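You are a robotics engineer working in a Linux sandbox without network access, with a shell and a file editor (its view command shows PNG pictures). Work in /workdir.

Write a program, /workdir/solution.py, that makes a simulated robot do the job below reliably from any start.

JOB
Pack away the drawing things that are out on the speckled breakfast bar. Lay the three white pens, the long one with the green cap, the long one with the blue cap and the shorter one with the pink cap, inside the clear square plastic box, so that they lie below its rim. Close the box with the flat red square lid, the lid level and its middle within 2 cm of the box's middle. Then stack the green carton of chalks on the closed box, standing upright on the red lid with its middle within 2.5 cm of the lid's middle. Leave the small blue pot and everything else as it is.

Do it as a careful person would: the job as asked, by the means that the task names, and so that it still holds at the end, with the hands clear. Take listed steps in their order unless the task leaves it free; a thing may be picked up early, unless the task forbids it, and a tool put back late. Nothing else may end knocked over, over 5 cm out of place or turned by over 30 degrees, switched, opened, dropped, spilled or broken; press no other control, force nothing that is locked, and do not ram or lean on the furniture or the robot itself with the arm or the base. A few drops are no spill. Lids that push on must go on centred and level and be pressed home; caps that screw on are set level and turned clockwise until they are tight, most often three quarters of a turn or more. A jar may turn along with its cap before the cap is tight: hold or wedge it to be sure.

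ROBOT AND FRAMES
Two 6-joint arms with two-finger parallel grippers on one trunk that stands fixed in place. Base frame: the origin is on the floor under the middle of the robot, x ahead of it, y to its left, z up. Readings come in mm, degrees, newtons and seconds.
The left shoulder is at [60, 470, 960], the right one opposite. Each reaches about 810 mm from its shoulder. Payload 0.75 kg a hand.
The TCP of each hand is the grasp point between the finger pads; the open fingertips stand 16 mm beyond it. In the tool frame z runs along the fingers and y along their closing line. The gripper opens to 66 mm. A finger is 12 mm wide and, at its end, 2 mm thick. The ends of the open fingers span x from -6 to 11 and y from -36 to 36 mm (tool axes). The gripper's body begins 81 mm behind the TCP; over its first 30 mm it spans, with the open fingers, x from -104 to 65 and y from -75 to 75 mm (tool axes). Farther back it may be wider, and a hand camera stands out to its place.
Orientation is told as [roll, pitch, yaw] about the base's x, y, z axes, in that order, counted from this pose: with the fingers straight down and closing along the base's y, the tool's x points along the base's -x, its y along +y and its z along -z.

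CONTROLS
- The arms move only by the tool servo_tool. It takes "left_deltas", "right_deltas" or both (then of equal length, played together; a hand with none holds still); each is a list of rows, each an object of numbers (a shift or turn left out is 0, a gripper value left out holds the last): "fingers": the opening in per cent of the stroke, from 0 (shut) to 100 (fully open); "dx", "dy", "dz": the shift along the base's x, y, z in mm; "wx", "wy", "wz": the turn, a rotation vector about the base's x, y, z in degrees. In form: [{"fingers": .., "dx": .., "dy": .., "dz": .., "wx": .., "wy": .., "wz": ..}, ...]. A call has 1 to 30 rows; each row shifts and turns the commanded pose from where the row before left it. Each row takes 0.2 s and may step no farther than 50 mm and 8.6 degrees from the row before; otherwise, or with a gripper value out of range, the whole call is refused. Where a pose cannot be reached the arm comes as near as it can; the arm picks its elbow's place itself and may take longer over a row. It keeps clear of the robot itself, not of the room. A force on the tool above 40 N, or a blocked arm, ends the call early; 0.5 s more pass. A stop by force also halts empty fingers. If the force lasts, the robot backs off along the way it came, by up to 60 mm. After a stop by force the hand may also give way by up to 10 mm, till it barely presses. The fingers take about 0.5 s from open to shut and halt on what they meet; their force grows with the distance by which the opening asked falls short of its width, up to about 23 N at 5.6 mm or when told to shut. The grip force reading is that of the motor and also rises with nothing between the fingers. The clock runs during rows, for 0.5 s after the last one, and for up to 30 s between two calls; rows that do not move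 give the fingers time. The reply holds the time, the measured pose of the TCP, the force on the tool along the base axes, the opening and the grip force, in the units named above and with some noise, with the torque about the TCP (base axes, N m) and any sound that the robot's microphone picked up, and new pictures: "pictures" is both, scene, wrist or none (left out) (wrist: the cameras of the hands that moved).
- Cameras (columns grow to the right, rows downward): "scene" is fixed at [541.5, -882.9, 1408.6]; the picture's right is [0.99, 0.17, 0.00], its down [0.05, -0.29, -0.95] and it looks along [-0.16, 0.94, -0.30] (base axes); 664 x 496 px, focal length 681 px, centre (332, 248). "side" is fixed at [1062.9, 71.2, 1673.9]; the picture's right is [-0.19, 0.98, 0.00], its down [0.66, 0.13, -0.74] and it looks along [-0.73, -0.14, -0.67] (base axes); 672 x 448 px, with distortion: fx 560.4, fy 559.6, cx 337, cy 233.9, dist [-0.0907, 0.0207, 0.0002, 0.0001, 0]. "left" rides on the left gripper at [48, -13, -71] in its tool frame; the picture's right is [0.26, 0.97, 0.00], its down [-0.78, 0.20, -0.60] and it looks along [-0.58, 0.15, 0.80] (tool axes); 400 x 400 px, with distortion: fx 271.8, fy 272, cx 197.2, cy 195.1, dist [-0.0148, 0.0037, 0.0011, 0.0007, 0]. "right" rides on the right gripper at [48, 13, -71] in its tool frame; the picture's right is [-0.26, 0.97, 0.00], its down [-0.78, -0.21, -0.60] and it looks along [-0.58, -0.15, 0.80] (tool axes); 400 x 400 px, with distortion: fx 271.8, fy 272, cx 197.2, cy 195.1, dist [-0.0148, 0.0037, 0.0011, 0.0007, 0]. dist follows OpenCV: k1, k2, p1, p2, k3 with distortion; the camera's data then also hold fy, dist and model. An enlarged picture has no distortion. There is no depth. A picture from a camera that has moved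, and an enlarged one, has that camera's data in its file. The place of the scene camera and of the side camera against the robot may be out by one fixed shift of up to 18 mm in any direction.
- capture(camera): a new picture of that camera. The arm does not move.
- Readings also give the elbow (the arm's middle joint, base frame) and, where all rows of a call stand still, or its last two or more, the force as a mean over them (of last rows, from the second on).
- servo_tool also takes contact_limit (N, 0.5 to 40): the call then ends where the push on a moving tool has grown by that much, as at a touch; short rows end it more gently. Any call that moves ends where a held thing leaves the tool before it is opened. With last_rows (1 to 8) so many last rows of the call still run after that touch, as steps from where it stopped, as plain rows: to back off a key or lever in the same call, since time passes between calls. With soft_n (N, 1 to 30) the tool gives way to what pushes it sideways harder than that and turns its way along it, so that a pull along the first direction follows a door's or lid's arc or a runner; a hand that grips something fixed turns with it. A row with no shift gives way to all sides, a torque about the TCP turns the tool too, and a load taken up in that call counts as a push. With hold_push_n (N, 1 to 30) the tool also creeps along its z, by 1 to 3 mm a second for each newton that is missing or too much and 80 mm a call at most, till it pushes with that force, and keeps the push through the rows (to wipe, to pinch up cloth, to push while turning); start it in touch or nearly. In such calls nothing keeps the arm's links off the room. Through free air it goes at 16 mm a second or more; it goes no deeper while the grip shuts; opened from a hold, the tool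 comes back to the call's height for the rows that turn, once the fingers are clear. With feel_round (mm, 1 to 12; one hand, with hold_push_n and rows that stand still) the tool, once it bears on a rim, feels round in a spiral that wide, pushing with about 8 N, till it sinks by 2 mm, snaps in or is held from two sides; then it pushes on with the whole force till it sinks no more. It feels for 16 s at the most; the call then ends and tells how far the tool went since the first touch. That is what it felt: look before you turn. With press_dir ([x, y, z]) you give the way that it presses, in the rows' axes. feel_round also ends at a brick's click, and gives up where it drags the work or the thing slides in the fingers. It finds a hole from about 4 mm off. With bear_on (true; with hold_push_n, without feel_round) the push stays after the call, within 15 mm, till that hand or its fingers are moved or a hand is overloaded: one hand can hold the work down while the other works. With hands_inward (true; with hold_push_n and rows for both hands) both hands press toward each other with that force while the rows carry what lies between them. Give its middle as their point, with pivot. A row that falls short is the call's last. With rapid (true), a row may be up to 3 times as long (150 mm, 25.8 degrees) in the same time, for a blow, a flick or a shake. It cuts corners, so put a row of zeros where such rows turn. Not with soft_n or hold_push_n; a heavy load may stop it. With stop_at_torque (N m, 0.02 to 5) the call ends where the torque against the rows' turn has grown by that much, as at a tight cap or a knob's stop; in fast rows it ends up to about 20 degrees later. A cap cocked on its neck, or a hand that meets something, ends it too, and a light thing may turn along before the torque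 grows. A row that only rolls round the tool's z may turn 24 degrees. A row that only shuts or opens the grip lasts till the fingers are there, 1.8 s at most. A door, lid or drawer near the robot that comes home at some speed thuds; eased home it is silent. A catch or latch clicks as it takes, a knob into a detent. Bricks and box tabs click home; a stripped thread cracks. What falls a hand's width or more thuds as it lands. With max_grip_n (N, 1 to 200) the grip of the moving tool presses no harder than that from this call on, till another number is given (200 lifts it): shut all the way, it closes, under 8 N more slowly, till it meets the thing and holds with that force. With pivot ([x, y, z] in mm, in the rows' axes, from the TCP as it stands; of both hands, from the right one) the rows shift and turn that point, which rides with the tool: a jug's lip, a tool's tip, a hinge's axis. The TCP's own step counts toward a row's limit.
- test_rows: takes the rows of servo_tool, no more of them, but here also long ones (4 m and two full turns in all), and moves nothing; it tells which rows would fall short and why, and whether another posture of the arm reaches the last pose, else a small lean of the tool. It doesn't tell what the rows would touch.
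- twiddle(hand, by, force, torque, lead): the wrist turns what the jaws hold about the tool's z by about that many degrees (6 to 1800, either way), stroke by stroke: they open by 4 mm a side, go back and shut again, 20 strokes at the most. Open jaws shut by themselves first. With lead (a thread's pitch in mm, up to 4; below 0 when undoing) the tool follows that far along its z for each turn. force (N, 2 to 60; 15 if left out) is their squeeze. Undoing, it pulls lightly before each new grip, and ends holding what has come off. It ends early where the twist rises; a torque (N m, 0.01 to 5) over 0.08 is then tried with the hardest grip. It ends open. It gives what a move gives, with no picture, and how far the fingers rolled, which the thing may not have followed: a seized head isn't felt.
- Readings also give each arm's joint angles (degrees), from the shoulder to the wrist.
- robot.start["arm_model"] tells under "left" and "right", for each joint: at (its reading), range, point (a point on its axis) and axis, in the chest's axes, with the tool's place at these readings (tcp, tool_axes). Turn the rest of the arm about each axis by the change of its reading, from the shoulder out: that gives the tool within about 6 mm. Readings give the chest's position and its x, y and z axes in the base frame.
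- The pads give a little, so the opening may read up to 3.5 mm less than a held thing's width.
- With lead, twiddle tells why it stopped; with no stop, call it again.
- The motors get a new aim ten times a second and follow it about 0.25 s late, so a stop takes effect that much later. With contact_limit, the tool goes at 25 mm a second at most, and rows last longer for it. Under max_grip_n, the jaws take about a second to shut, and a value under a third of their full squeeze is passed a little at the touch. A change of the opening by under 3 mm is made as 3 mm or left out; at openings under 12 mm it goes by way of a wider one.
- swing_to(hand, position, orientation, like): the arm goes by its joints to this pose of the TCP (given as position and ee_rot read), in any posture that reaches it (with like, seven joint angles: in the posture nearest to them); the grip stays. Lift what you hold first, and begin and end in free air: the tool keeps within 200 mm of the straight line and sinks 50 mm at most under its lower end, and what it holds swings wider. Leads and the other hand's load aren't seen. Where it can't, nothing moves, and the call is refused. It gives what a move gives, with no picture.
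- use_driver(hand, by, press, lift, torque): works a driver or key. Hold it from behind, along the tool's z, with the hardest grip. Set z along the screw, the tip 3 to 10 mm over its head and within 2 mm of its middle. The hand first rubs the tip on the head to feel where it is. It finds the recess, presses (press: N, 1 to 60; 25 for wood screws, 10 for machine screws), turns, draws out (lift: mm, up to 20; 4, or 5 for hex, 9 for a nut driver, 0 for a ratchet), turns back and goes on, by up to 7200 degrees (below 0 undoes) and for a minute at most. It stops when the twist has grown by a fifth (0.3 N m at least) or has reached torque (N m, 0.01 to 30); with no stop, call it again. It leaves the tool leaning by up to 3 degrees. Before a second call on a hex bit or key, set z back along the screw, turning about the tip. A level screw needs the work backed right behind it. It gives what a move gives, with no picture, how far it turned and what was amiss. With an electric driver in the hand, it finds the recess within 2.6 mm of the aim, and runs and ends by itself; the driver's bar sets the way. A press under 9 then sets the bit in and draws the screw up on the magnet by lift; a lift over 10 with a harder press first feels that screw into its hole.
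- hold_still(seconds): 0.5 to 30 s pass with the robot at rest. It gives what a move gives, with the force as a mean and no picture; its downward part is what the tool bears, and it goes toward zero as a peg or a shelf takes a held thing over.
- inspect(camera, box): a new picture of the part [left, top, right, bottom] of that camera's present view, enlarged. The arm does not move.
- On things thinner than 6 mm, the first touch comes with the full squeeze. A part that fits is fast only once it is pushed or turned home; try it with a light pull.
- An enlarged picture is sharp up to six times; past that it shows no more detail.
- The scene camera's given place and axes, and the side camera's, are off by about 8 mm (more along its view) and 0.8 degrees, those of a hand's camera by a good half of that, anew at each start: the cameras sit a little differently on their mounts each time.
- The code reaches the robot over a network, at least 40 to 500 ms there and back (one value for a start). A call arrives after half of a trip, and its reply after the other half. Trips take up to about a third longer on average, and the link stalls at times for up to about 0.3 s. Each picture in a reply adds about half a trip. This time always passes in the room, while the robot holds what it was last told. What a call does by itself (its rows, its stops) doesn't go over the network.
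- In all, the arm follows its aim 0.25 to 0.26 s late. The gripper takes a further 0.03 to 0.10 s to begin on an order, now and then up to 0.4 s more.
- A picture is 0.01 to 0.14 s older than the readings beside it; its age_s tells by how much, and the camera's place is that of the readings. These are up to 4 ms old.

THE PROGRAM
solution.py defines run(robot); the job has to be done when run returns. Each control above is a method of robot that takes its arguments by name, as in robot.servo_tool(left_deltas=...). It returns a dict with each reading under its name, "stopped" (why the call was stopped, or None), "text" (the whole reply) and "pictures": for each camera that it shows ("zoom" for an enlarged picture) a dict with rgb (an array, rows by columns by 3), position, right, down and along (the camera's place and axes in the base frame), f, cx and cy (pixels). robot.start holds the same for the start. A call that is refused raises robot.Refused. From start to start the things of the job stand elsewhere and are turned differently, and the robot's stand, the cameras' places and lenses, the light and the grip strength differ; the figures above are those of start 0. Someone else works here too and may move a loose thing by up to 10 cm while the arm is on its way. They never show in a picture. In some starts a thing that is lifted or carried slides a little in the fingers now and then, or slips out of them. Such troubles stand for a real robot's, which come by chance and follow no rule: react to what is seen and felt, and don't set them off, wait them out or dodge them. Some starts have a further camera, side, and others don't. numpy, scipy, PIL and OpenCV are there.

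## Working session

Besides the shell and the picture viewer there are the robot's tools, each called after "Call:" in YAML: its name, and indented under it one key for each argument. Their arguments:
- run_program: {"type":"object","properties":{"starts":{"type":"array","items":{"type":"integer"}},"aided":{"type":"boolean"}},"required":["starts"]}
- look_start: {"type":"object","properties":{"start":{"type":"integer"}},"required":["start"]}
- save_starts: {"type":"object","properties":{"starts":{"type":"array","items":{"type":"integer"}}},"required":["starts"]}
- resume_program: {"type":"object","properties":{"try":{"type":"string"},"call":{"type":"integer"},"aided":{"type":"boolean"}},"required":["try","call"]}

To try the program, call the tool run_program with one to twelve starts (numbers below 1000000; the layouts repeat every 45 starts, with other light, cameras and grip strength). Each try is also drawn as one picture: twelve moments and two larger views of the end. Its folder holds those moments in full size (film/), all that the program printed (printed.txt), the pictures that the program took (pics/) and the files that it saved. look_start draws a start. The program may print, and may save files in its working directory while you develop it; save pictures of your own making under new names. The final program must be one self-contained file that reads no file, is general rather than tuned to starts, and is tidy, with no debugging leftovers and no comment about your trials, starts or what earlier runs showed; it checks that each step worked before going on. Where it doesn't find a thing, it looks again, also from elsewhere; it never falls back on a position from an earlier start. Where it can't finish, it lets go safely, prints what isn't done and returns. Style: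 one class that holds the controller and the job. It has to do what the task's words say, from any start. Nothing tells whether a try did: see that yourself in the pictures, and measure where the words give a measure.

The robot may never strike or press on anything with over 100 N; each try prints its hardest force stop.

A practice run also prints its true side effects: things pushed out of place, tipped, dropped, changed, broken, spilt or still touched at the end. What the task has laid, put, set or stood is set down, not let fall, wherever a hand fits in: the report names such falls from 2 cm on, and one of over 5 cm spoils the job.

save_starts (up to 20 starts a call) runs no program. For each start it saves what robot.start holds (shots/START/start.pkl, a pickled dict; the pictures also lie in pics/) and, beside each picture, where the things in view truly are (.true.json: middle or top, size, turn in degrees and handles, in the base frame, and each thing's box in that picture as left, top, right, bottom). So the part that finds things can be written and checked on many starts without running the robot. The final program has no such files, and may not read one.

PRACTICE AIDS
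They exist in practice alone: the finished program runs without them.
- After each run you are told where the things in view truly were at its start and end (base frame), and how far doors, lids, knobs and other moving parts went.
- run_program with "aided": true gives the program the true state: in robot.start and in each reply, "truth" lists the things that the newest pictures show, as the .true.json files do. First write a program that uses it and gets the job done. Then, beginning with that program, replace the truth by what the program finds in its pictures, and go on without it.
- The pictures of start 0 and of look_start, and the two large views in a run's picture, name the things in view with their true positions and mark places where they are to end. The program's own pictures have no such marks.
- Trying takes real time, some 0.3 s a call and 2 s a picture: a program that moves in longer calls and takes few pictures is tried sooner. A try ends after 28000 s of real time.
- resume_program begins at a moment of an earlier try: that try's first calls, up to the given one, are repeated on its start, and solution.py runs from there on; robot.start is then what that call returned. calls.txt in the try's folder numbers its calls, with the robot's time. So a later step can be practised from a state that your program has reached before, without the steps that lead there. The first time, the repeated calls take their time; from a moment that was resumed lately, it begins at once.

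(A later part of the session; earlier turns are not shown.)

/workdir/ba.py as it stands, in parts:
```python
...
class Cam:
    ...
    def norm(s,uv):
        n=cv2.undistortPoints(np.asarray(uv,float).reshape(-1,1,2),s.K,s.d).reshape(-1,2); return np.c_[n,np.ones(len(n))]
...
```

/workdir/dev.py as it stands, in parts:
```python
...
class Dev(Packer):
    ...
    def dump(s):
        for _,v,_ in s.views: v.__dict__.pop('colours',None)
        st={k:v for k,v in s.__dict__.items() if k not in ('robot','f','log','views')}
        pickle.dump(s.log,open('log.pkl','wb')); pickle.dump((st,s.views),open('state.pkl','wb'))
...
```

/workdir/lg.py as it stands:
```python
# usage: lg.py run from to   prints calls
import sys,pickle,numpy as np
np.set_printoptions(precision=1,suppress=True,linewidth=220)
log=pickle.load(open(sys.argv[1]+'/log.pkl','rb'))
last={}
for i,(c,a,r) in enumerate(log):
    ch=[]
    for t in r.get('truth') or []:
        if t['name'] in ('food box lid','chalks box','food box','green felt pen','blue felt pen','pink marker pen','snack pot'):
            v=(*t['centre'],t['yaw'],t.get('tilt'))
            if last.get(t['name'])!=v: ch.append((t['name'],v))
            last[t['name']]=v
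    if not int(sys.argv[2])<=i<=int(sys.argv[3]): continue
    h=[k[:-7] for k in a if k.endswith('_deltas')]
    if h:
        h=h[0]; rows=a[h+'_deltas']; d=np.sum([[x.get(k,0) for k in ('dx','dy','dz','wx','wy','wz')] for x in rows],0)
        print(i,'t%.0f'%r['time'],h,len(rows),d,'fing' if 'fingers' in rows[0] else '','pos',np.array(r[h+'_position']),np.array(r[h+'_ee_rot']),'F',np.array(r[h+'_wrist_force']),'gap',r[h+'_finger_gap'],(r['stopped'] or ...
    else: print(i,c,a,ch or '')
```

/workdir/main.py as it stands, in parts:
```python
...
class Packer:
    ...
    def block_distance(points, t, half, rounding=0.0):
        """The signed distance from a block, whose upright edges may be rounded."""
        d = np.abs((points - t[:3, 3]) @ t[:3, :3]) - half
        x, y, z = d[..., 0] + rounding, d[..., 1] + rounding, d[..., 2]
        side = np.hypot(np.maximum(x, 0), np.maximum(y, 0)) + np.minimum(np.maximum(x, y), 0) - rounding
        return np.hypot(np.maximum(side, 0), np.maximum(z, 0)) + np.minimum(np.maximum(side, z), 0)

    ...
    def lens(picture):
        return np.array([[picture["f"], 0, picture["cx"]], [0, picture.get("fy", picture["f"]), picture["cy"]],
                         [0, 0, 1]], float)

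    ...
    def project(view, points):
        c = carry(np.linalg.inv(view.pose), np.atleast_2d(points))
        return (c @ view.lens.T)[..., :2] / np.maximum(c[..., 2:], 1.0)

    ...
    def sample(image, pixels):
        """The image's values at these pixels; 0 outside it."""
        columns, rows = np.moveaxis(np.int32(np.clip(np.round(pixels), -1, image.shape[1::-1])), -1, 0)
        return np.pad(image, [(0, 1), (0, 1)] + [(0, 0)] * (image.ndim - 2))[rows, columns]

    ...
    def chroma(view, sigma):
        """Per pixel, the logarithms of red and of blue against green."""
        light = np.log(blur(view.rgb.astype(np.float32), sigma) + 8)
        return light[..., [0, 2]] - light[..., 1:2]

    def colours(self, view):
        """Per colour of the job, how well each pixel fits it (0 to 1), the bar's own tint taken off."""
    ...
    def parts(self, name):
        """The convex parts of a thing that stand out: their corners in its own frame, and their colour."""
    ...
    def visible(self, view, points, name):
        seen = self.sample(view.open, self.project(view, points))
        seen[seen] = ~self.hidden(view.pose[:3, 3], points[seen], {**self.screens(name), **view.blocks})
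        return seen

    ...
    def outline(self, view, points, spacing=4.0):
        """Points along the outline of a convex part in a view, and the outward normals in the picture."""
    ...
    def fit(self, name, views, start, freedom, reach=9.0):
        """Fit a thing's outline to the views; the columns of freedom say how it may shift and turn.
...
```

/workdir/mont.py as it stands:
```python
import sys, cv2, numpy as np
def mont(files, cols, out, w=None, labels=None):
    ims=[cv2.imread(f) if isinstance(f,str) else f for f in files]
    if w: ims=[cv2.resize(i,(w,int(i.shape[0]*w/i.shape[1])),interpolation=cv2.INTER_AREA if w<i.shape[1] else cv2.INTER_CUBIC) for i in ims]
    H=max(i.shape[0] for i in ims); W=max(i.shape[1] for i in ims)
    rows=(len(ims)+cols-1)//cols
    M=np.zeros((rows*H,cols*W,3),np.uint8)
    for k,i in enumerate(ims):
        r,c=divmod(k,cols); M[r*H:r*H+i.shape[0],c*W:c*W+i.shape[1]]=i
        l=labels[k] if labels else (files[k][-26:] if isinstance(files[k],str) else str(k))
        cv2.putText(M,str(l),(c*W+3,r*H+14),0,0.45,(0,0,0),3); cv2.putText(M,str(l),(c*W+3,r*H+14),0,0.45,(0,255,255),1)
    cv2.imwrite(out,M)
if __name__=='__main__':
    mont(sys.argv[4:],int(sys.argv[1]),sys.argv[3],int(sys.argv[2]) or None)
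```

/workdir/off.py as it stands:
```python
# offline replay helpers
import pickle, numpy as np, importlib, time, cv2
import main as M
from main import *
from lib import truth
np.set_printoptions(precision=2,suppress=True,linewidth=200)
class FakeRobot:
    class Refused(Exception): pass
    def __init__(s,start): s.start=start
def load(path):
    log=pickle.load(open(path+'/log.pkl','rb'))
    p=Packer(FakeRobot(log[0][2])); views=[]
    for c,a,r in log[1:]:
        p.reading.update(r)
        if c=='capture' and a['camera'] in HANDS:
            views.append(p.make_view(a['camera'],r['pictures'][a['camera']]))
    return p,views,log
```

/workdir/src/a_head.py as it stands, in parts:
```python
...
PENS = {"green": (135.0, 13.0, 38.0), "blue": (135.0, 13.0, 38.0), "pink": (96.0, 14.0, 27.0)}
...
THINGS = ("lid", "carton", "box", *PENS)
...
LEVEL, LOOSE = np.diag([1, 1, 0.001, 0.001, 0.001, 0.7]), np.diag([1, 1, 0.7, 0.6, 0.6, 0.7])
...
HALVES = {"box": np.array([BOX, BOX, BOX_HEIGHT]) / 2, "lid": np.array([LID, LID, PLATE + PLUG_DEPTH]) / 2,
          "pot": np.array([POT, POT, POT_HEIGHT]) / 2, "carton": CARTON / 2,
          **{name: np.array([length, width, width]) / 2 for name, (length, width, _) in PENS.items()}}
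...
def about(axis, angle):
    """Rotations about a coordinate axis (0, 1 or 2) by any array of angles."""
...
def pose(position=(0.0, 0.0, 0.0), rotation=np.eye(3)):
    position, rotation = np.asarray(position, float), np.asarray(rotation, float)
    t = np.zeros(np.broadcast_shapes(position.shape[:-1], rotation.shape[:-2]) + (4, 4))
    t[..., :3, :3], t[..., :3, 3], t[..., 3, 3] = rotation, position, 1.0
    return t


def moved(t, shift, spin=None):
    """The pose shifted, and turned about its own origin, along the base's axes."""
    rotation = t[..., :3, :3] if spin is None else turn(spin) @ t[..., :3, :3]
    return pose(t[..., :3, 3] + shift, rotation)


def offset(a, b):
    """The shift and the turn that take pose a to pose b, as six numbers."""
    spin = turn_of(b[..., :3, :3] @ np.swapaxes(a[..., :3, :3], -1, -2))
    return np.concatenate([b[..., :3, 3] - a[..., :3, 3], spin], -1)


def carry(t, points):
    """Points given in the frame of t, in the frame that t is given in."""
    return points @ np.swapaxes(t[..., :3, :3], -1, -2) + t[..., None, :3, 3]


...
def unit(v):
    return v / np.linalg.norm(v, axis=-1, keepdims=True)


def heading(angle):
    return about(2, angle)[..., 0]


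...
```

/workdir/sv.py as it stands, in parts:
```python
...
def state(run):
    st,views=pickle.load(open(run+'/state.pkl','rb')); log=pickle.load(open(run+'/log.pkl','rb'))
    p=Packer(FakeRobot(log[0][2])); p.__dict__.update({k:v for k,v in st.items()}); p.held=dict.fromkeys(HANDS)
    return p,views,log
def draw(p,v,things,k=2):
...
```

```bash
cd /workdir; f(){ tail -n +24 runs/$1/dev.txt | grep -v -e settle -e '> review' -e '> cap_in' -e '> watch' -e 'gap ' | cut -c1-150; }; f 010_start2 | sed -n '/close_box/,$p' | head -120; python3 lg.py runs/010_start2 0 400 | grep -e "('" | sed 's/.*\[(/[(/' | cut -c1-200 | tail -32
```

```text
[103 t228 w499]  > close_box
[103 t228 w499]   > lay_lid
[103 t228 w499]    > plan_lid
[103 t228 w499]    < plan_lid merit 13.6 right
[103 t228 w499]    > take
[105 t240 w522]     > verify lid right
[106 t240 w524]      snap right #27 True [-0.1  1.2  0.1 -0.1  0.1 -0. ] q [  86    8  147  -86   90 -119]
[106 t240 w524]      < review TROUBLE not seen where expected: lid
[106 t240 w524]     < verify TROUBLE not seen where expected: lid
[106 t240 w524]    < take TROUBLE not seen where expected: lid
[106 t240 w524]   < lay_lid TROUBLE not seen where expected: lid
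[106 t240 w524]  < close_box TROUBLE not seen where expected: lid
[106 t240 w524]  > search lid
[108 t245 w536]   snap right #28 True [ 0.3 -0.2 -0.4  0.1  0.   0. ] q [  71  -34  105  -51   96 -108]
[108 t245 w536]   know lid [ 400.1 -297.8  966.5] yaw -0.1 tilt 0.2 [ 0.  -0.1  0.2 -0.  -0.2  0.1]
[110 t249 w544]   snap right #29 True [-0.2 -0.5 -0.7  0.  -0.  -0. ] q [  36  -14   81  -21   84 -160]
[110 t249 w544]   know lid [ 400.  -297.9  966.6] yaw -0.1 tilt 0.2 [-0.1 -0.   0.1  0.1  0.   0. ]
[110 t249 w544]  > close_box
[110 t249 w544]   > lay_lid
[110 t249 w544]    > plan_lid
[110 t249 w544]    < plan_lid merit 13.4 right
[110 t249 w544]    > take
[111 t254 w555]     > verify lid right
[112 t254 w556]      snap right #30 True [-0.1  1.2  0.1 -0.1  0.2  0. ] q [  87    8  147  -86   90 -119]
[112 t254 w556]      < review TROUBLE not seen where expected: lid
[112 t254 w556]     < verify TROUBLE not seen where expected: lid
[112 t254 w556]    < take TROUBLE not seen where expected: lid
[112 t254 w556]   < lay_lid TROUBLE not seen where expected: lid
[112 t254 w556]  < close_box TROUBLE not seen where expected: lid
[112 t254 w556]  > search lid
[114 t261 w570]   snap right #31 True [-0.2  0.1 -0.2  0.1  0.1  0.1] q [ 52  -9  87 -34 110 -65]
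[114 t261 w570]   know lid [ 399.8 -297.6  966.5] yaw -0.1 tilt 0.5 [-0.2  0.3 -0.1 -0.4  0.2 -0. ]
[116 t266 w580]   snap right #32 True [-0.1  0.2 -0.4  0.  -0.   0.1] q [  30  -37  120  -17   51 -157]
[116 t266 w580]   know lid [ 400.  -297.8  966.3] yaw -0.1 tilt 0.0 [ 0.2 -0.2 -0.2  0.5 -0.1  0. ]
[116 t266 w580]  > close_box
[116 t266 w580]   > lay_lid
[116 t266 w580]    > plan_lid
[116 t266 w580]    < plan_lid merit 13.3 right
[116 t266 w580]    > take
[118 t276 w600]     > verify lid right
[119 t276 w601]      snap right #33 True [-0.6  0.4  0.2 -0.   0.1  0.2] q [ 87   8 146 -85  91  59]
[119 t276 w601]      < review False
[122 t285 w621]      snap right #34 True [ 0.2 -0.1  0.3  0.3 -0.1  0.1] q [ 41 -27 109 -13  59 146]
[122 t285 w621]      < review True
[130 t308 w675]    > lower right box
[132 t313 w692]     snap left #35 True [ 0.1 -0.3 -0.4  0.1  0.  -0.1] q [ 26 -22 104  66  69  75]
[132 t313 w692]     < watch True
[132 t313 w692]     < review True
[137 t318 w708]     snap left #36 True [ 0.  -0.4 -0.4  0.1 -0.1  0. ] q [ 26 -21 104  66  69  75]
[137 t318 w708]     < watch True
[137 t318 w708]     < review False
[141 t322 w719]     snap left #37 True [ 0.1 -0.5 -0.2  0.1 -0.  -0.1] q [ 26 -22 104  66  69  75]
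[141 t322 w719]     < watch True
[141 t322 w719]     < review False
[147 t329 w736]    snap left #38 True [ 0.2 -0.4 -0.1  0.1 -0.1 -0.1] q [ 26 -21 105  66  69  75]
[147 t329 w736]    > measure
[147 t329 w736]     know lid [309.8 -29.6 984.4] yaw 1.3 tilt 2.1 [ 1.2 -1.3 -2.2  0.3  1.9 -0.2]
[151 t343 w769]     snap right #39 True [ 0.3 -0.2  0.6  0.1 -0.2  0. ] q [ 85  12  54 -24  86 134]
[151 t343 w769]     know lid [309.7 -29.2 984.7] yaw 1.3 tilt 2.1 [-0.1  0.4  0.4  0.1 -0.   0. ]
[153 t346 w778]     snap right #40 True [ 0.   0.   0.9  0.1 -0.1  0. ] q [ 87 -11  91 -31  61 150]
[153 t346 w778]     know lid [309.8 -29.2 984.8] yaw 1.3 tilt 2.3 [ 0.2  0.   0.1 -0.1  0.2  0. ]
[155 t350 w792]     snap right #41 True [ 0.1 -0.   0.2  0.2 -0.2  0. ] q [59 -6 88 17 71 63]
[155 t350 w792]     know lid [309.9 -29.3 984.7] yaw 1.3 tilt 2.3 [ 0.1 -0.1 -0.2  0.1  0.  -0.1]
[155 t350 w792]    < measure TROUBLE not seen where expected: box
[155 t350 w792]   < lay_lid TROUBLE not seen where expected: box
[155 t350 w792]  < close_box TROUBLE not seen where expected: box
[155 t350 w792]  > search box
[157 t356 w805]   snap right #42 True [-0.2 -0.2 -0.9  0.1  0.  -0. ] q [ 35  23  44  30  87 143]
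[160 t366 w831]   snap left #43 True [ 0.  -0.2  0.4  0.1 -0.  -0. ] q [28 11 92 61 88 -2]
[163 t373 w847]   snap right #44 True [-0.2 -0.3 -0.5  0.2 -0.   0. ] q [ 29 -13 104  40  88 -11]
[165 t381 w866]   snap right #45 True [-1.   0.5 -0.6 -0.1  0.   0.1] q [ 23  11  93  59  66 132]
[167 t386 w879]   snap right #46 True [-0.9  0.6 -1.1  0.   0.  -0. ] q [ -2  -3 114  74 104  24]
[169 t390 w888]   snap right #47 True [-0.4  0.4 -0.5  0.1  0.  -0. ] q [35 16 71 47 93 50]
[171 t395 w901]   snap right #48 True [-0.3 -0.3  0.1  0.1  0.   0.1] q [ 66  21  51  -1 109  21]
[173 t402 w917]   snap right #49 True [-0.1 -0.2 -0.  -0.   0.1  0. ] q [  77   28   45  -43  103 -115]
[173 t402 w918]  < search TROUBLE the box was not found
[173 t402 w918]  > search box
[175 t406 w927]   snap right #50 True [ 0.1 -0.  -0.4 -0.   0.  -0. ] q [  51   13   55   -8   82 -154]
[179 t418 w952]   snap left #51 True [ 0.2 -0.2 -0.   0.  -0.  -0. ] q [ 49  -1  78   9  91 -44]
[182 t427 w972]   snap right #52 True [ 0.1 -0.3  0.1  0.   0.   0.1] q [ 53 -10 101  -6  66 -78]
[185 t437 w992]   snap right #53 True [-0.4  0.3 -1.1 -0.  -0.   0. ] q [ 31  37  40  46  96 133]
[185 t437 w993]   know box [335.5 -26.8 945. ] yaw -0.5 tilt 0.0 [ 1.5  0.9  0.   0.  -0.  -1.9]
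[185 t437 w993]  > close_box
[185 t437 w993]   > push 26.953824827491097 12 lid
[188 t444 w1007]    snap right #54 True [ 0.   0.6  0.2  0.1 -0.1  0.1] q [ 76  20  66 -12  92  71]
[188 t444 w1007]    < review True
[196 t457 w1037]   > measure
[199 t462 w1047]    snap right #55 True [ 0.2 -0.1  0.6  0.1 -0.1  0. ] q [ 81  13  54 -22  85 132]
[199 t462 w1047]    know lid [335.2 -29.9 980.9] yaw -0.3 tilt 0.2 [-0.3 -0.4 -0.1  0.  -0.2  0.2]
[201 t465 w1054]    snap right #56 True [ 0.1  0.1  0.8  0.1 -0.1  0.1] q [ 83 -11  92 -28  58 145]
[201 t465 w1054]    know lid [335.3 -29.9 980.8] yaw -0.2 tilt 0.1 [ 0.1 -0.  -0.1 -0.1  0.1  0. ]
[203 t469 w1063]    snap right #57 True [ 0.   0.1  0.3  0.1 -0.1 -0. ] q [ 53 -35 123  30  28 107]
[203 t469 w1063]    know lid [335.  -29.8 981.2] yaw -0.3 tilt 0.1 [-0.2  0.1  0.4 -0.1  0.1 -0. ]
[205 t472 w1071]    snap right #58 True [-0.3  0.3 -0.9 -0.1 -0.   0. ] q [ 23 -18 112  65  58  98]
[205 t472 w1071]    know lid [335.  -29.8 981.2] yaw -0.3 tilt 0.1 [-0.1  0.   0.1  0.1 -0.1  0. ]
[205 t472 w1071]   < measure TROUBLE not seen where expected: box
[205 t472 w1071]  < close_box TROUBLE not seen where expected: box
[205 t472 w1071]  > search box
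[207 t475 w1079]   snap right #59 True [ 0.5 -0.1 -1.3  0.  -0.  -0.1] q [ 26   1  71  44  78 116]
[210 t487 w1106]   snap left #60 True [ 0.9 -0.3  0.8 -0.1  0.  -0.1] q [  32  -18   98   18   61 -134]
[213 t497 w1126]   snap right #61 True [-0.5  0.4 -1.   0.1 -0.   0. ] q [  9 -20 112  56  98   1]
[213 t497 w1127]   know box [341.3 -27.9 945. ] yaw 1.5 tilt 0.0 [ 5.7 -1.2  0.   0.  -0.   1.9]
[213 t497 w1127]  > stack_carton
[213 t497 w1127]   > plan_carton
[213 t497 w1127]   < plan_carton merit 12.1 right
[213 t497 w1127]   > take 12.0
[214 t504 w1140]    > verify carton right
[215 t504 w1141]     snap right #62 False  q [ 40  33  48 -49  58  49]
[215 t504 w1141]     < review True
[222 t519 w1179]   > lower right lid
[224 t525 w1199]    snap left #63 True [ 0.1 -0.6 -0.8  0.  -0.1 -0. ] q [ 62 -25 106   7  32 142]
[224 t525 w1199]    < watch True
[224 t525 w1199]    < review True
[228 t529 w1211]    snap left #64 True [ 0.3 -0.4 -0.6  0.  -0.  -0.1] q [ 62 -25 106   7  32 143]
[228 t529 w1211]    < watch True
[228 t529 w1211]    < review True
[232 t536 w1228]   snap left #65 True [ 0.3 -0.8 -0.5  0.1 -0.  -0. ] q [ 62 -25 106   7  32 143]
[232 t536 w1228]   > measure
[232 t536 w1228]    know carton [ 334.6  -28.4 1074.2] yaw 0.2 tilt 0.2 [ 0.5  0.6 -2.8 -0.3  0.4 -0. ]
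[232 t536 w1228]    know lid [334.3 -29.3 980.1] yaw -0.1 tilt 0.9 [-0.7  0.5 -1.2 -0.5 -0.7  0.1]
[('pink marker pen', (499.0, -98.0, 918.0, 0.0, 90))]
[('pink marker pen', (498.0, -107.0, 977.0, 0.0, 90))]
[('pink marker pen', (317.0, -48.0, 1055.0, 48.0, 71))]
[('pink marker pen', (317.0, -47.0, 991.0, 48.0, 71))]
[('pink marker pen', (316.0, -48.0, 993.0, 48.0, 71))]
[('pink marker pen', (318.0, -47.0, 954.0, 49.0, 71))]
[('pink marker pen', (317.0, -48.0, 938.0, 48.0, 70))]
[('pink marker pen', (319.0, -50.0, 933.0, 45.0, 90))]
[('food box lid', (401.0, -299.0, 967.0, 0.0, 1))]
[('food box lid', (400.0, -301.0, 1007.0, 0.0, 1))]
[('food box lid', (308.0, -29.0, 1023.0, 2.0, 1))]
[('food box lid', (307.0, -28.0, 1023.0, 2.0, 1))]
[('food box lid', (308.0, -28.0, 1008.0, 2.0, 1))]
[('food box lid', (309.0, -29.0, 1006.0, 1.0, 1))]
[('food box lid', (309.0, -28.0, 1005.0, 1.0, 1))]
[('food box lid', (308.0, -28.0, 1006.0, 1.0, 1))]
[('food box lid', (307.0, -29.0, 996.0, 2.0, 1))]
[('food box lid', (307.0, -28.0, 994.0, 2.0, 1))]
[('food box lid', (308.0, -30.0, 995.0, 1.0, 1))]
[('food box lid', (309.0, -31.0, 988.0, 1.0, 1))]
[('food box lid', (309.0, -31.0, 985.0, 1.0, 2))]
[('food box lid', (316.0, -33.0, 984.0, 0.0, 2))]
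[('food box lid', (329.0, -32.0, 984.0, 0.0, 2))]
[('food box lid', (334.0, -32.0, 981.0, 0.0, 0))]
[('chalks box', (688.0, -181.0, 1011.0, 0.0, 1))]
[('chalks box', (333.0, -29.0, 1106.0, 0.0, 1))]
[('chalks box', (333.0, -29.0, 1105.0, 0.0, 1))]
[('chalks box', (337.0, -33.0, 1094.0, 0.0, 2))]
[('chalks box', (336.0, -32.0, 1091.0, 0.0, 2))]
[('chalks box', (335.0, -32.0, 1089.0, 0.0, 2))]
[('chalks box', (334.0, -31.0, 1079.0, 0.0, 1))]
[('food box lid', (333.0, -31.0, 981.0, 0.0, 0)), ('chalks box', (332.0, -28.0, 1078.0, 0.0, 0))]
```

```bash
cd /workdir; python3 lg.py runs/010_start12 0 400 | grep -e "food box" | cut -c1-260 | head; f(){ tail -n +24 runs/$1/dev.txt | grep -v -e settle -e '> review' -e '> cap_in' -e '> watch' -e 'gap ' | cut -c1-150; }; f 010_start12 | sed -n '/pack_pen pink/,$p' | head -64; python3 sv.py runs/010_start2 27 36 39 41 57 58
```

```text
0 start {} [('green felt pen', (362.0, -230.0, 916.0, 90.0, 90)), ('food box', (451.0, -113.0, 945.0, -90.0, 0)), ('blue felt pen', (362.0, 20.0, 916.0, 90.0, 90)), ('pink marker pen', (550.0, -148.0, 917.0, 0.0, 90)), ('food box lid', (450.0, -350.0, 966.0, 0
86 t211 right 10 [-27.5  -0.   17.    1.5  -1.6   0.1]  pos [ 380.5 -116.5  983.6] [-2.5  1.1  1.3] F [17.1 16.3  4.9] gap 56.0  [] [('green felt pen', (435.0, -114.0, 920.0, 45.0, 90)), ('food box', (438.0, -113.0, 945.0, -90.0, 0)), ('blue felt pen', (439.0,
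87 t213 right 8 [-17.1  -2.3  -3.7  -0.2   0.    0.3]  pos [ 362.4 -119.5  981.3] [-2.5  0.9  1.4] F [10.5 11.6  1.3] gap 56.0  [] [('green felt pen', (417.0, -115.0, 920.0, 45.0, 90)), ('food box', (419.0, -114.0, 945.0, -90.0, 0)), ('blue felt pen', (421.0, 
88 t214 right 3 [-6.5  0.6 -0.5 -0.1  0.2  0.3]  pos [ 356.5 -119.8  981. ] [-2.8  1.2  1.8] F [14.9 16.2  3.5] gap 56.0  [] [('green felt pen', (411.0, -115.0, 920.0, 45.0, 90)), ('food box', (413.0, -114.0, 945.0, -89.0, 0)), ('blue felt pen', (415.0, -113.0
[79 t195 w416]  > pack_pen pink
[79 t195 w416]   > plan_pen pink
[79 t195 w417]   > make_room pink -inf
[79 t195 w417]    know box [455.8 -79.4 945. ] yaw 1.5 tilt 0.0 [-0.6 22.   0.   0.   0.   0. ]
[79 t195 w417]    > plan_pen pink
[79 t195 w417]    know box [ 456.4 -101.4  945. ] yaw 1.5 tilt 0.0 [  0.6 -22.    0.    0.    0.    0. ]
[79 t195 w417]    know box [455.3 -61.4 945. ] yaw 1.5 tilt 0.0 [-1. 40.  0.  0.  0.  0.]
[79 t195 w417]    > plan_pen pink
[79 t195 w417]    know box [ 456.4 -101.4  945. ] yaw 1.5 tilt 0.0 [  1. -40.   0.   0.   0.   0.]
[79 t195 w417]    know box [ 434.4 -102.   945. ] yaw 1.5 tilt 0.0 [-22.   -0.6   0.    0.    0.    0. ]
[79 t195 w417]    > plan_pen pink
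[79 t195 w417]    know box [ 456.4 -101.4  945. ] yaw 1.5 tilt 0.0 [22.   0.6  0.   0.   0.   0. ]
[79 t195 w417]    know box [ 416.4 -102.5  945. ] yaw 1.5 tilt 0.0 [-40.  -1.   0.   0.   0.   0.]
[79 t195 w417]    > plan_pen pink
[79 t195 w418]    < plan_pen merit 5.1 right
[79 t195 w418]    know box [ 456.4 -101.4  945. ] yaw 1.5 tilt 0.0 [40.  1.  0.  0.  0.  0.]
[79 t195 w418]    > push 40 16 box
[82 t203 w436]     snap right #25 True [-0.2  0.6  0.6  0.   0.  -0. ] q [ 46  31  50  -1 101  44]
[82 t203 w436]     < review True
[90 t218 w472]    know box [ 416.4 -102.5  945. ] yaw 1.5 tilt 0.0 [-40.  -1.   0.   0.   0.   0.]
[90 t218 w472]    > measure
[93 t222 w483]     snap right #26 True [ 0.2  0.1 -0.2  0.1  0.   0.1] q [ 42   2  59  16 113  34]
[93 t222 w483]     know box [ 437.7 -105.   945. ] yaw 2.1 tilt 0.0 [21.3 -2.6 -0.   0.   0.   0.6]
[95 t226 w491]     snap right #27 True [-0.   0.7 -0.4  0.1 -0.1  0.1] q [ 20 -14 107  40  78   5]
[97 t231 w500]     snap right #28 True [ 0.2  0.9 -0.3  0.2 -0.   0.1] q [ 36 -29 124  41  35  81]
[99 t234 w509]     snap right #29 True [ 0.3  0.3 -0.5  0.   0.   0.1] q [ 61 -24 102  -9  56 125]
[99 t234 w509]    < measure TROUBLE not seen where expected: box
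[99 t234 w509]   < make_room TROUBLE not seen where expected: box
[99 t234 w509]  < pack_pen TROUBLE not seen where expected: box
[99 t234 w509]  > search box
[101 t238 w517]   snap right #30 True [0.2 0.3 0.1 0.1 0.1 0. ] q [ 33   3  72  20  71 137]
[101 t238 w518]   know box [ 418.6 -105.4  945. ] yaw 1.6 tilt 0.0 [-19.   -0.4  -0.    0.   -0.   -0.5]
[103 t242 w527]   snap right #31 True [-0.1  0.6 -0.3 -0.  -0.   0. ] q [ 69  13  63 -26  83 151]
[103 t242 w527]   know box [ 418.6 -105.6  945. ] yaw 1.5 tilt 0.0 [-0.1 -0.2 -0.  -0.   0.  -0. ]
[103 t242 w527]  > pack_pen pink
[103 t242 w527]   > plan_pen pink
[103 t242 w527]   < plan_pen merit 3.1 right
[103 t242 w527]   > take
[106 t253 w549]    > verify pink right
[107 t253 w550]     snap right #32 True [-0.2  0.2  0.1  0.   0.2  0. ] q [ 36  46  32  -2  90 -56]
[107 t253 w550]     < review True
[114 t267 w585]   > verify box right
[115 t267 w587]    snap right #33 True [ 0.4 -0.7  0.4  0.1 -0.   0. ] q [ 38  30  49  25  95 -94]
[115 t267 w587]    < review True
[123 t281 w621]   snap right #34 True [ 0.4 -1.1  0.   0.1  0.   0. ] q [ 38  30  49  25  95 -94]
[123 t281 w621]   < cap_in_box False
[123 t281 w621]  > search pink
[125 t286 w632]   snap right #35 True [ 0.1 -0.   0.1  0.1  0.1  0. ] q [  35   14   41    1   97 -163]
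[125 t286 w632]   < cap_in_box True
[125 t286 w632]   know pink [436.6 -86.2 920. ] yaw 136.8 tilt 0.0 [  0.    0.  -23.  -12.8 -12.7   0.1]
[125 t286 w632]  > close_box
[125 t286 w632]   > lay_lid
[125 t286 w632]    > plan_lid
[125 t286 w632]    < plan_lid merit 13.1 right
[125 t286 w632]    > take
[127 t295 w651]     > verify lid right
[128 t295 w652]      snap right #36 True [ 1.5 -0.2  0.6 -0.1 -0.1 -0.2] q [  66    1  153 -100   81   63]
[128 t295 w652]      < review TROUBLE not seen where expected: box, lid
[128 t295 w652]     < verify TROUBLE not seen where expected: box, lid
[128 t295 w652]    < take TROUBLE not seen where expected: box, lid
[128 t295 w652]   < lay_lid TROUBLE not seen where expected: box, lid
[128 t295 w652]  < close_box TROUBLE not seen where expected: box, lid
[128 t295 w652]  > search lid
[130 t302 w666]   snap right #37 True [-0.3  1.1 -0.2  0.2 -0.   0. ] q [ 38  -7  74 -35 115 -78]
```

View /workdir/v/sv.png

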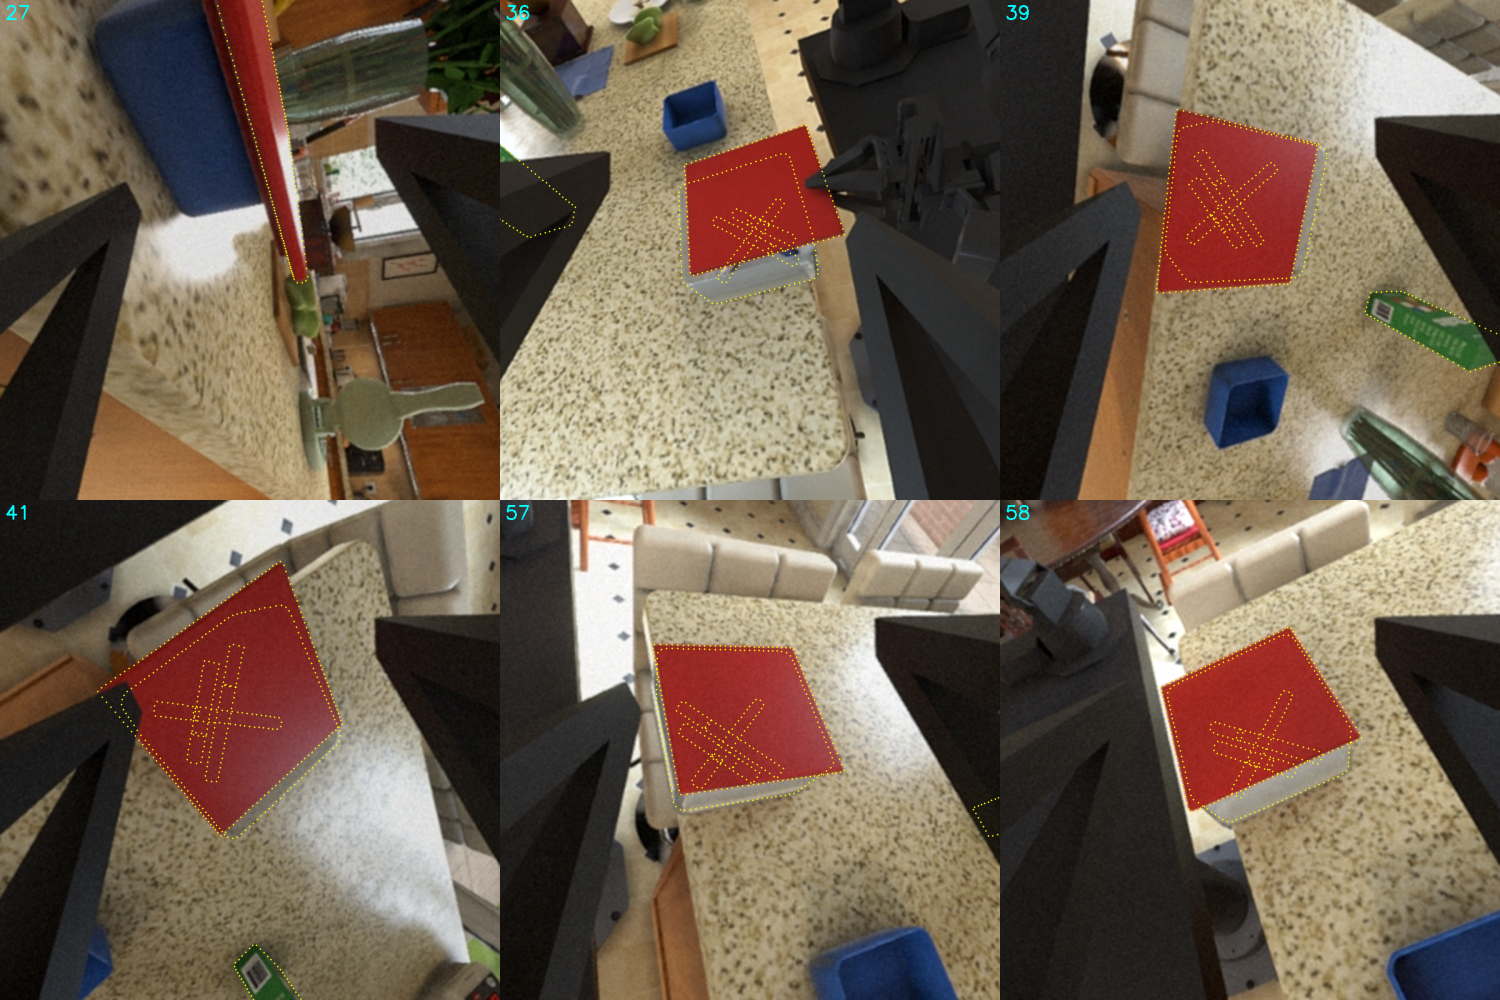

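```bash
cd /workdir
cat > ds.py <<'E'
# dataset of (packer, view, things, valid names) from aided runs
from sv import *
TN={'lid':'food box lid','carton':'chalks box','box':'food box','green':'green felt pen','blue':'blue felt pen','pink':'pink marker pen'}
def dataset(run):
    p,views,log=state(run); T=[]; cur={}
    for c,a,r in log:
        for t in r.get('truth') or []: cur[t['name']]=t
        T.append(dict(cur))
    first=next(th for i,v,th in views if len(th)>=7)
    ns=[n for n in TN if TN[n] in T[0]]
    A=np.array([T[0][TN[n]]['centre'][:2] for n in ns],float); B=np.array([first[n][:2,3] for n in ns])
    U,S,Vt=np.linalg.svd((B-B.mean(0)).T@(A-A.mean(0))); R=U@Vt; d=B.mean(0)-R@A.mean(0)
    out=[]
    for k,(i,v,th) in enumerate(views):
        if len(th)<7: th=first
        th=dict(th); ok=[]
        for n in TN:
            if TN[n] not in T[i]: continue
            c=np.array(T[i][TN[n]]['centre'],float); c[:2]=R@c[:2]+d
            if np.linalg.norm(c-th[n][:3,3])<3.5: ok.append(n)
            elif n=='box': th[n]=pose(c,about(2,T[i][TN[n]]['yaw']+np.degrees(np.arctan2(R[1,0],R[0,0])))); ok.append(n)
        ok=[n for n in ok if not (n in PENS and (abs(th[n][2,3]-917)>1.5 or p.block_distance(th[n][:3,3],th['box'],HALVES['box'])<0))]
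        out.append((k,v,th,ok))
    return p,out
RUNS=['runs/009_start0','runs/010_start2','runs/010_start12','runs/010_start23']
E
cat > t_rev.py <<'E'
from ds import *
rng=np.random.default_rng(0); rows=[]
def missing(p,name,v,t):
    vals=[]
    for part,colour in p.parts(name):
        pts,nr=p.outline(v,carry(t,part)); s=p.visible(v,pts,name); pts,nr=pts[s],nr[s]
        if not len(pts): continue
        px=p.project(v,pts); scale=v.lens[0,0]/np.linalg.norm(pts-v.pose[:3,3],axis=1)
        C=p.colours(v); im=np.maximum(C[colour],C['white'])
        inn=np.max([p.sample(im,px-nr*(d*scale)[:,None]) for d in ((3,6.5) if name in PENS else (4,7,10))],0)
        vals.append(inn)
    vals=np.concatenate(vals) if vals else np.zeros(0)
    return len(vals),np.sum(vals<0.3)
for run in RUNS:
    p,D=dataset(run)
    for k,v,th,ok in D:
        p.things=th
        for n in ok:
            for disp in (0,1):
                a=rng.uniform(0,360); t=moved(th[n],disp*rng.uniform(25,80)*heading(a))
                c,m=missing(p,n,v,t)
                if c<15: continue
                f=p.fit(n,[v],t,3*LEVEL); dip=unit(v.pose[:3,3]-t[:3,3])[2]
                rows.append((run,k,n,disp,c,m,f.met,f.filling,f.doubt,np.abs(offset(t,f.pose)).max(),dip,v.placed))
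pickle.dump(rows,open('v/rev.pkl','wb'))
for n in THINGS:
    for disp in (0,1):
        R=np.array([r[4:] for r in rows if r[2]==n and r[3]==disp],float)
        pc=[0,2,10,50,90,98,100]
        print(n,disp,len(R),'miss',np.percentile(R[:,1]/R[:,0],pc),'met',np.percentile(R[:,2],pc),'shift',np.percentile(R[:,5],pc).round(1))
E
time python3 t_rev.py
```

```text
lid 0 162 miss [0.   0.   0.   0.   0.02 0.11 0.15] met [0.53 0.54 0.74 0.93 0.96 0.97 0.97] shift [ 0.   0.1  0.1  0.4  1.8  4.  17.2]
lid 1 162 miss [0.   0.   0.02 0.31 0.58 0.81 1.  ] met [0.   0.   0.   0.   0.44 0.57 0.93] shift [ 0.   0.   0.   0.1 10.8 19.3 22.5]
carton 0 148 miss [0.   0.   0.   0.   0.14 0.21 0.43] met [0.2  0.34 0.62 0.85 0.93 0.94 0.96] shift [0.1 0.2 0.4 1.  2.1 3.3 7.4]
carton 1 149 miss [0.   0.   0.02 0.35 0.71 0.87 1.  ] met [0.   0.   0.   0.02 0.44 0.79 0.87] shift [ 0.   0.   0.   0.7  7.6 14.4 25.2]
box 0 210 miss [0.   0.   0.   0.   0.09 0.2  0.57] met [0.07 0.1  0.4  0.74 0.89 0.95 0.97] shift [0.  0.2 0.3 1.1 3.7 7.3 9.7]
box 1 204 miss [0.   0.   0.02 0.26 0.53 0.7  1.  ] met [0.   0.   0.04 0.15 0.38 0.49 0.79] shift [ 0.   0.   0.8  3.5 11.3 15.7 27.7]
green 0 46 miss [0.   0.   0.   0.   0.04 0.09 0.1 ] met [0.72 0.75 0.79 0.86 0.9  0.93 0.93] shift [0.1 0.1 0.2 0.6 1.2 1.6 1.6]
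green 1 43 miss [0.   0.04 0.2  0.49 0.86 0.97 1.  ] met [0.   0.   0.   0.11 0.38 0.53 0.55] shift [ 0.   0.   0.   2.5  6.2  9.6 14.6]
blue 0 48 miss [0.   0.   0.   0.   0.01 0.03 0.05] met [0.68 0.68 0.74 0.85 0.92 0.93 0.95] shift [0.1 0.1 0.2 0.6 1.2 1.6 1.9]
blue 1 43 miss [0.   0.   0.02 0.32 0.69 0.9  0.91] met [0.   0.   0.03 0.16 0.31 0.38 0.42] shift [ 0.   0.   0.5  3.1  6.4 12.9 17.9]
pink 0 74 miss [0.   0.   0.   0.   0.06 0.16 0.24] met [0.43 0.59 0.72 0.81 0.87 0.9  0.92] shift [0.1 0.1 0.2 0.5 1.4 3.  3.2]
pink 1 68 miss [0.   0.05 0.23 0.63 0.94 1.   1.  ] met [0.   0.   0.01 0.09 0.2  0.46 0.56] shift [ 0.   0.   0.2  1.8  5.9  8.8 13.7]
real	0m14.242s
user	0m14.032s
sys	0m0.387s
```

```bash
cd /workdir; cat > t_rev2.py <<'E'
import pickle,numpy as np
rows=pickle.load(open('v/rev.pkl','rb'))
def verdict(n,c,m,met,fill,doubt,shift,dip,placed):
    miss=m/c
    if met>0.5 and miss<0.22 and shift<7 and fill>0.55: return 'ok' if doubt<2 else '?'
    if c>=30 and dip>0.25 and ((miss>0.22 and met<0.5) or (met<0.2 and n!='box') or (met>0.5 and shift>9)): return 'gone'
    return '?'
for n in ('lid','carton','box','green','blue','pink'):
    for disp in (0,1):
        R=[r for r in rows if r[2]==n and r[3]==disp]; V=[verdict(n,*r[4:]) for r in R]
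        print(n,disp,{k:V.count(k) for k in ('ok','?','gone')},[(r[0][-4:],r[1],np.round(np.array(r[4:],float),2).tolist()) for r,v in zip(R,V) if v==('gone','ok')[disp]])
print([(r[0][-4:],r[1],np.round(np.array(r[4:],float),2).tolist()) for r in rows if r[2]=='box' and r[3]==0 and (r[9]>5 or r[6]<0.2)])
E
python3 t_rev2.py
```

```text
lid 0 {'ok': 136, '?': 26, 'gone': 0} []
lid 1 {'ok': 0, '?': 51, 'gone': 111} []
carton 0 {'ok': 81, '?': 65, 'gone': 2} [('rt23', 26, [39.0, 16.0, 0.37, 0.0, 1.19, 1.19, 0.39, 1.0]), ('rt23', 29, [37.0, 16.0, 0.34, 0.0, 1.52, 2.47, 0.38, 1.0])]
carton 1 {'ok': 0, '?': 44, 'gone': 105} []
box 0 {'ok': 127, '?': 81, 'gone': 2} [('rt12', 29, [107.0, 2.0, 0.68, 0.67, 0.61, 9.17, 0.83, 1.0]), ('rt12', 55, [105.0, 7.0, 0.61, 0.67, 0.67, 9.73, 0.94, 1.0])]
box 1 {'ok': 0, '?': 94, 'gone': 110} []
green 0 {'ok': 44, '?': 2, 'gone': 0} []
green 1 {'ok': 0, '?': 11, 'gone': 32} []
blue 0 {'ok': 44, '?': 4, 'gone': 0} []
blue 1 {'ok': 0, '?': 11, 'gone': 32} []
pink 0 {'ok': 67, '?': 7, 'gone': 0} []
pink 1 {'ok': 0, '?': 18, 'gone': 50} []
[('rt12', 0, [105.0, 0.0, 0.77, 0.74, 0.52, 6.2, 0.93, 1.0]), ('rt12', 14, [107.0, 6.0, 0.65, 0.8, 0.63, 7.35, 0.83, 1.0]), ('rt12', 16, [88.0, 0.0, 0.38, 0.73, 1.02, 9.1, 0.79, 1.0]), ('rt12', 28, [128.0, 9.0, 0.45, 0.7, 0.5, 6.9, 0.81, 1.0]), ('rt12', 29, [107.0, 2.0, 0.68, 0.67, 0.61, 9.17, 0.83, 1.0]), ('rt12', 36, [99.0, 6.0, 0.1, 0.66, 2.74, 2.44, 0.04, 1.0]), ('rt12', 40, [105.0, 4.0, 0.56, 0.69, 0.72, 6.45, 0.9, 1.0]), ('rt12', 41, [100.0, 0.0, 0.09, 0.67, 2.9, 0.33, 0.06, 1.0]), ('rt12', 42, [129.0, 10.0, 0.4, 0.66, 0.57, 7.57, 0.81, 1.0]), ('rt12', 45, [99.0, 0.0, 0.08, 0.66, 2.9, 0.98, 0.06, 1.0]), ('rt12', 47, [103.0, 9.0, 0.45, 0.54, 0.91, 5.7, 0.62, 1.0]), ('rt12', 55, [105.0, 7.0, 0.61, 0.67, 0.67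, 9.73, 0.94, 1.0]), ('rt12', 56, [99.0, 1.0, 0.11, 0.66, 2.88, 0.52, 0.05, 1.0]), ('rt12', 59, [105.0, 13.0, 0.66, 0.69, 0.74, 5.07, 0.93, 1.0]), ('rt12', 65, [99.0, 2.0, 0.15, 0.66, 2.6, 3.65, 0.05, 0.0]), ('rt12', 68, [101.0, 5.0, 0.12, 0.65, 2.71, 3.46, 0.06, 0.0]), ('rt12', 71, [106.0, 12.0, 0.68, 0.68, 0.61, 5.38, 0.93, 1.0]), ('rt12', 75, [35.0, 0.0, 0.1, 0.65, 3.0, 0.14, 0.69, 1.0]), ('rt12', 76, [48.0, 10.0, 0.75, 0.63, 1.0, 5.72, 0.58, 1.0]), ('rt12', 77, [128.0, 7.0, 0.39, 0.62, 0.68, 5.13, 0.82, 1.0]), ('rt12', 79, [100.0, 0.0, 0.1, 0.67, 2.87, 1.3, 0.07, 1.0]), ('rt12', 82, [101.0, 0.0, 0.07, 0.66, 2.88, 1.9, 0.07, 1.0]), ('rt12', 85, [100.0, 4.0, 0.12, 0.66, 2.77, 2.42, 0.05, 1.0])]
```

```bash
cd /workdir; cat > t_w.py <<'E'
from ds import *
run=sys.argv[1]; p,D=dataset(run); ims=[]
print(p.tint)
for k in map(int,sys.argv[2:]):
    _,v,th,ok=D[k]; p.things=th
    a=draw(p,v,{'box':th['box']},1); w=np.uint8(255*p.colours(v)['white'])[...,None].repeat(3,2)
    ch=p.chroma(v,1.0)-np.float32(p.tint[v.hand]); b=np.uint8(np.clip(80+600*ch[...,1],0,255))[...,None].repeat(3,2)
    ims.append(np.vstack([a,w,b]))
cv2.imwrite('v/sv.png',np.hstack(ims)[...,::-1])
E
python3 t_w.py runs/010_start12 14 29 42 26
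```

```text
{'left': array([ 0.02, -0.17], dtype=float32), 'right': array([ 0.03, -0.17], dtype=float32)}
```

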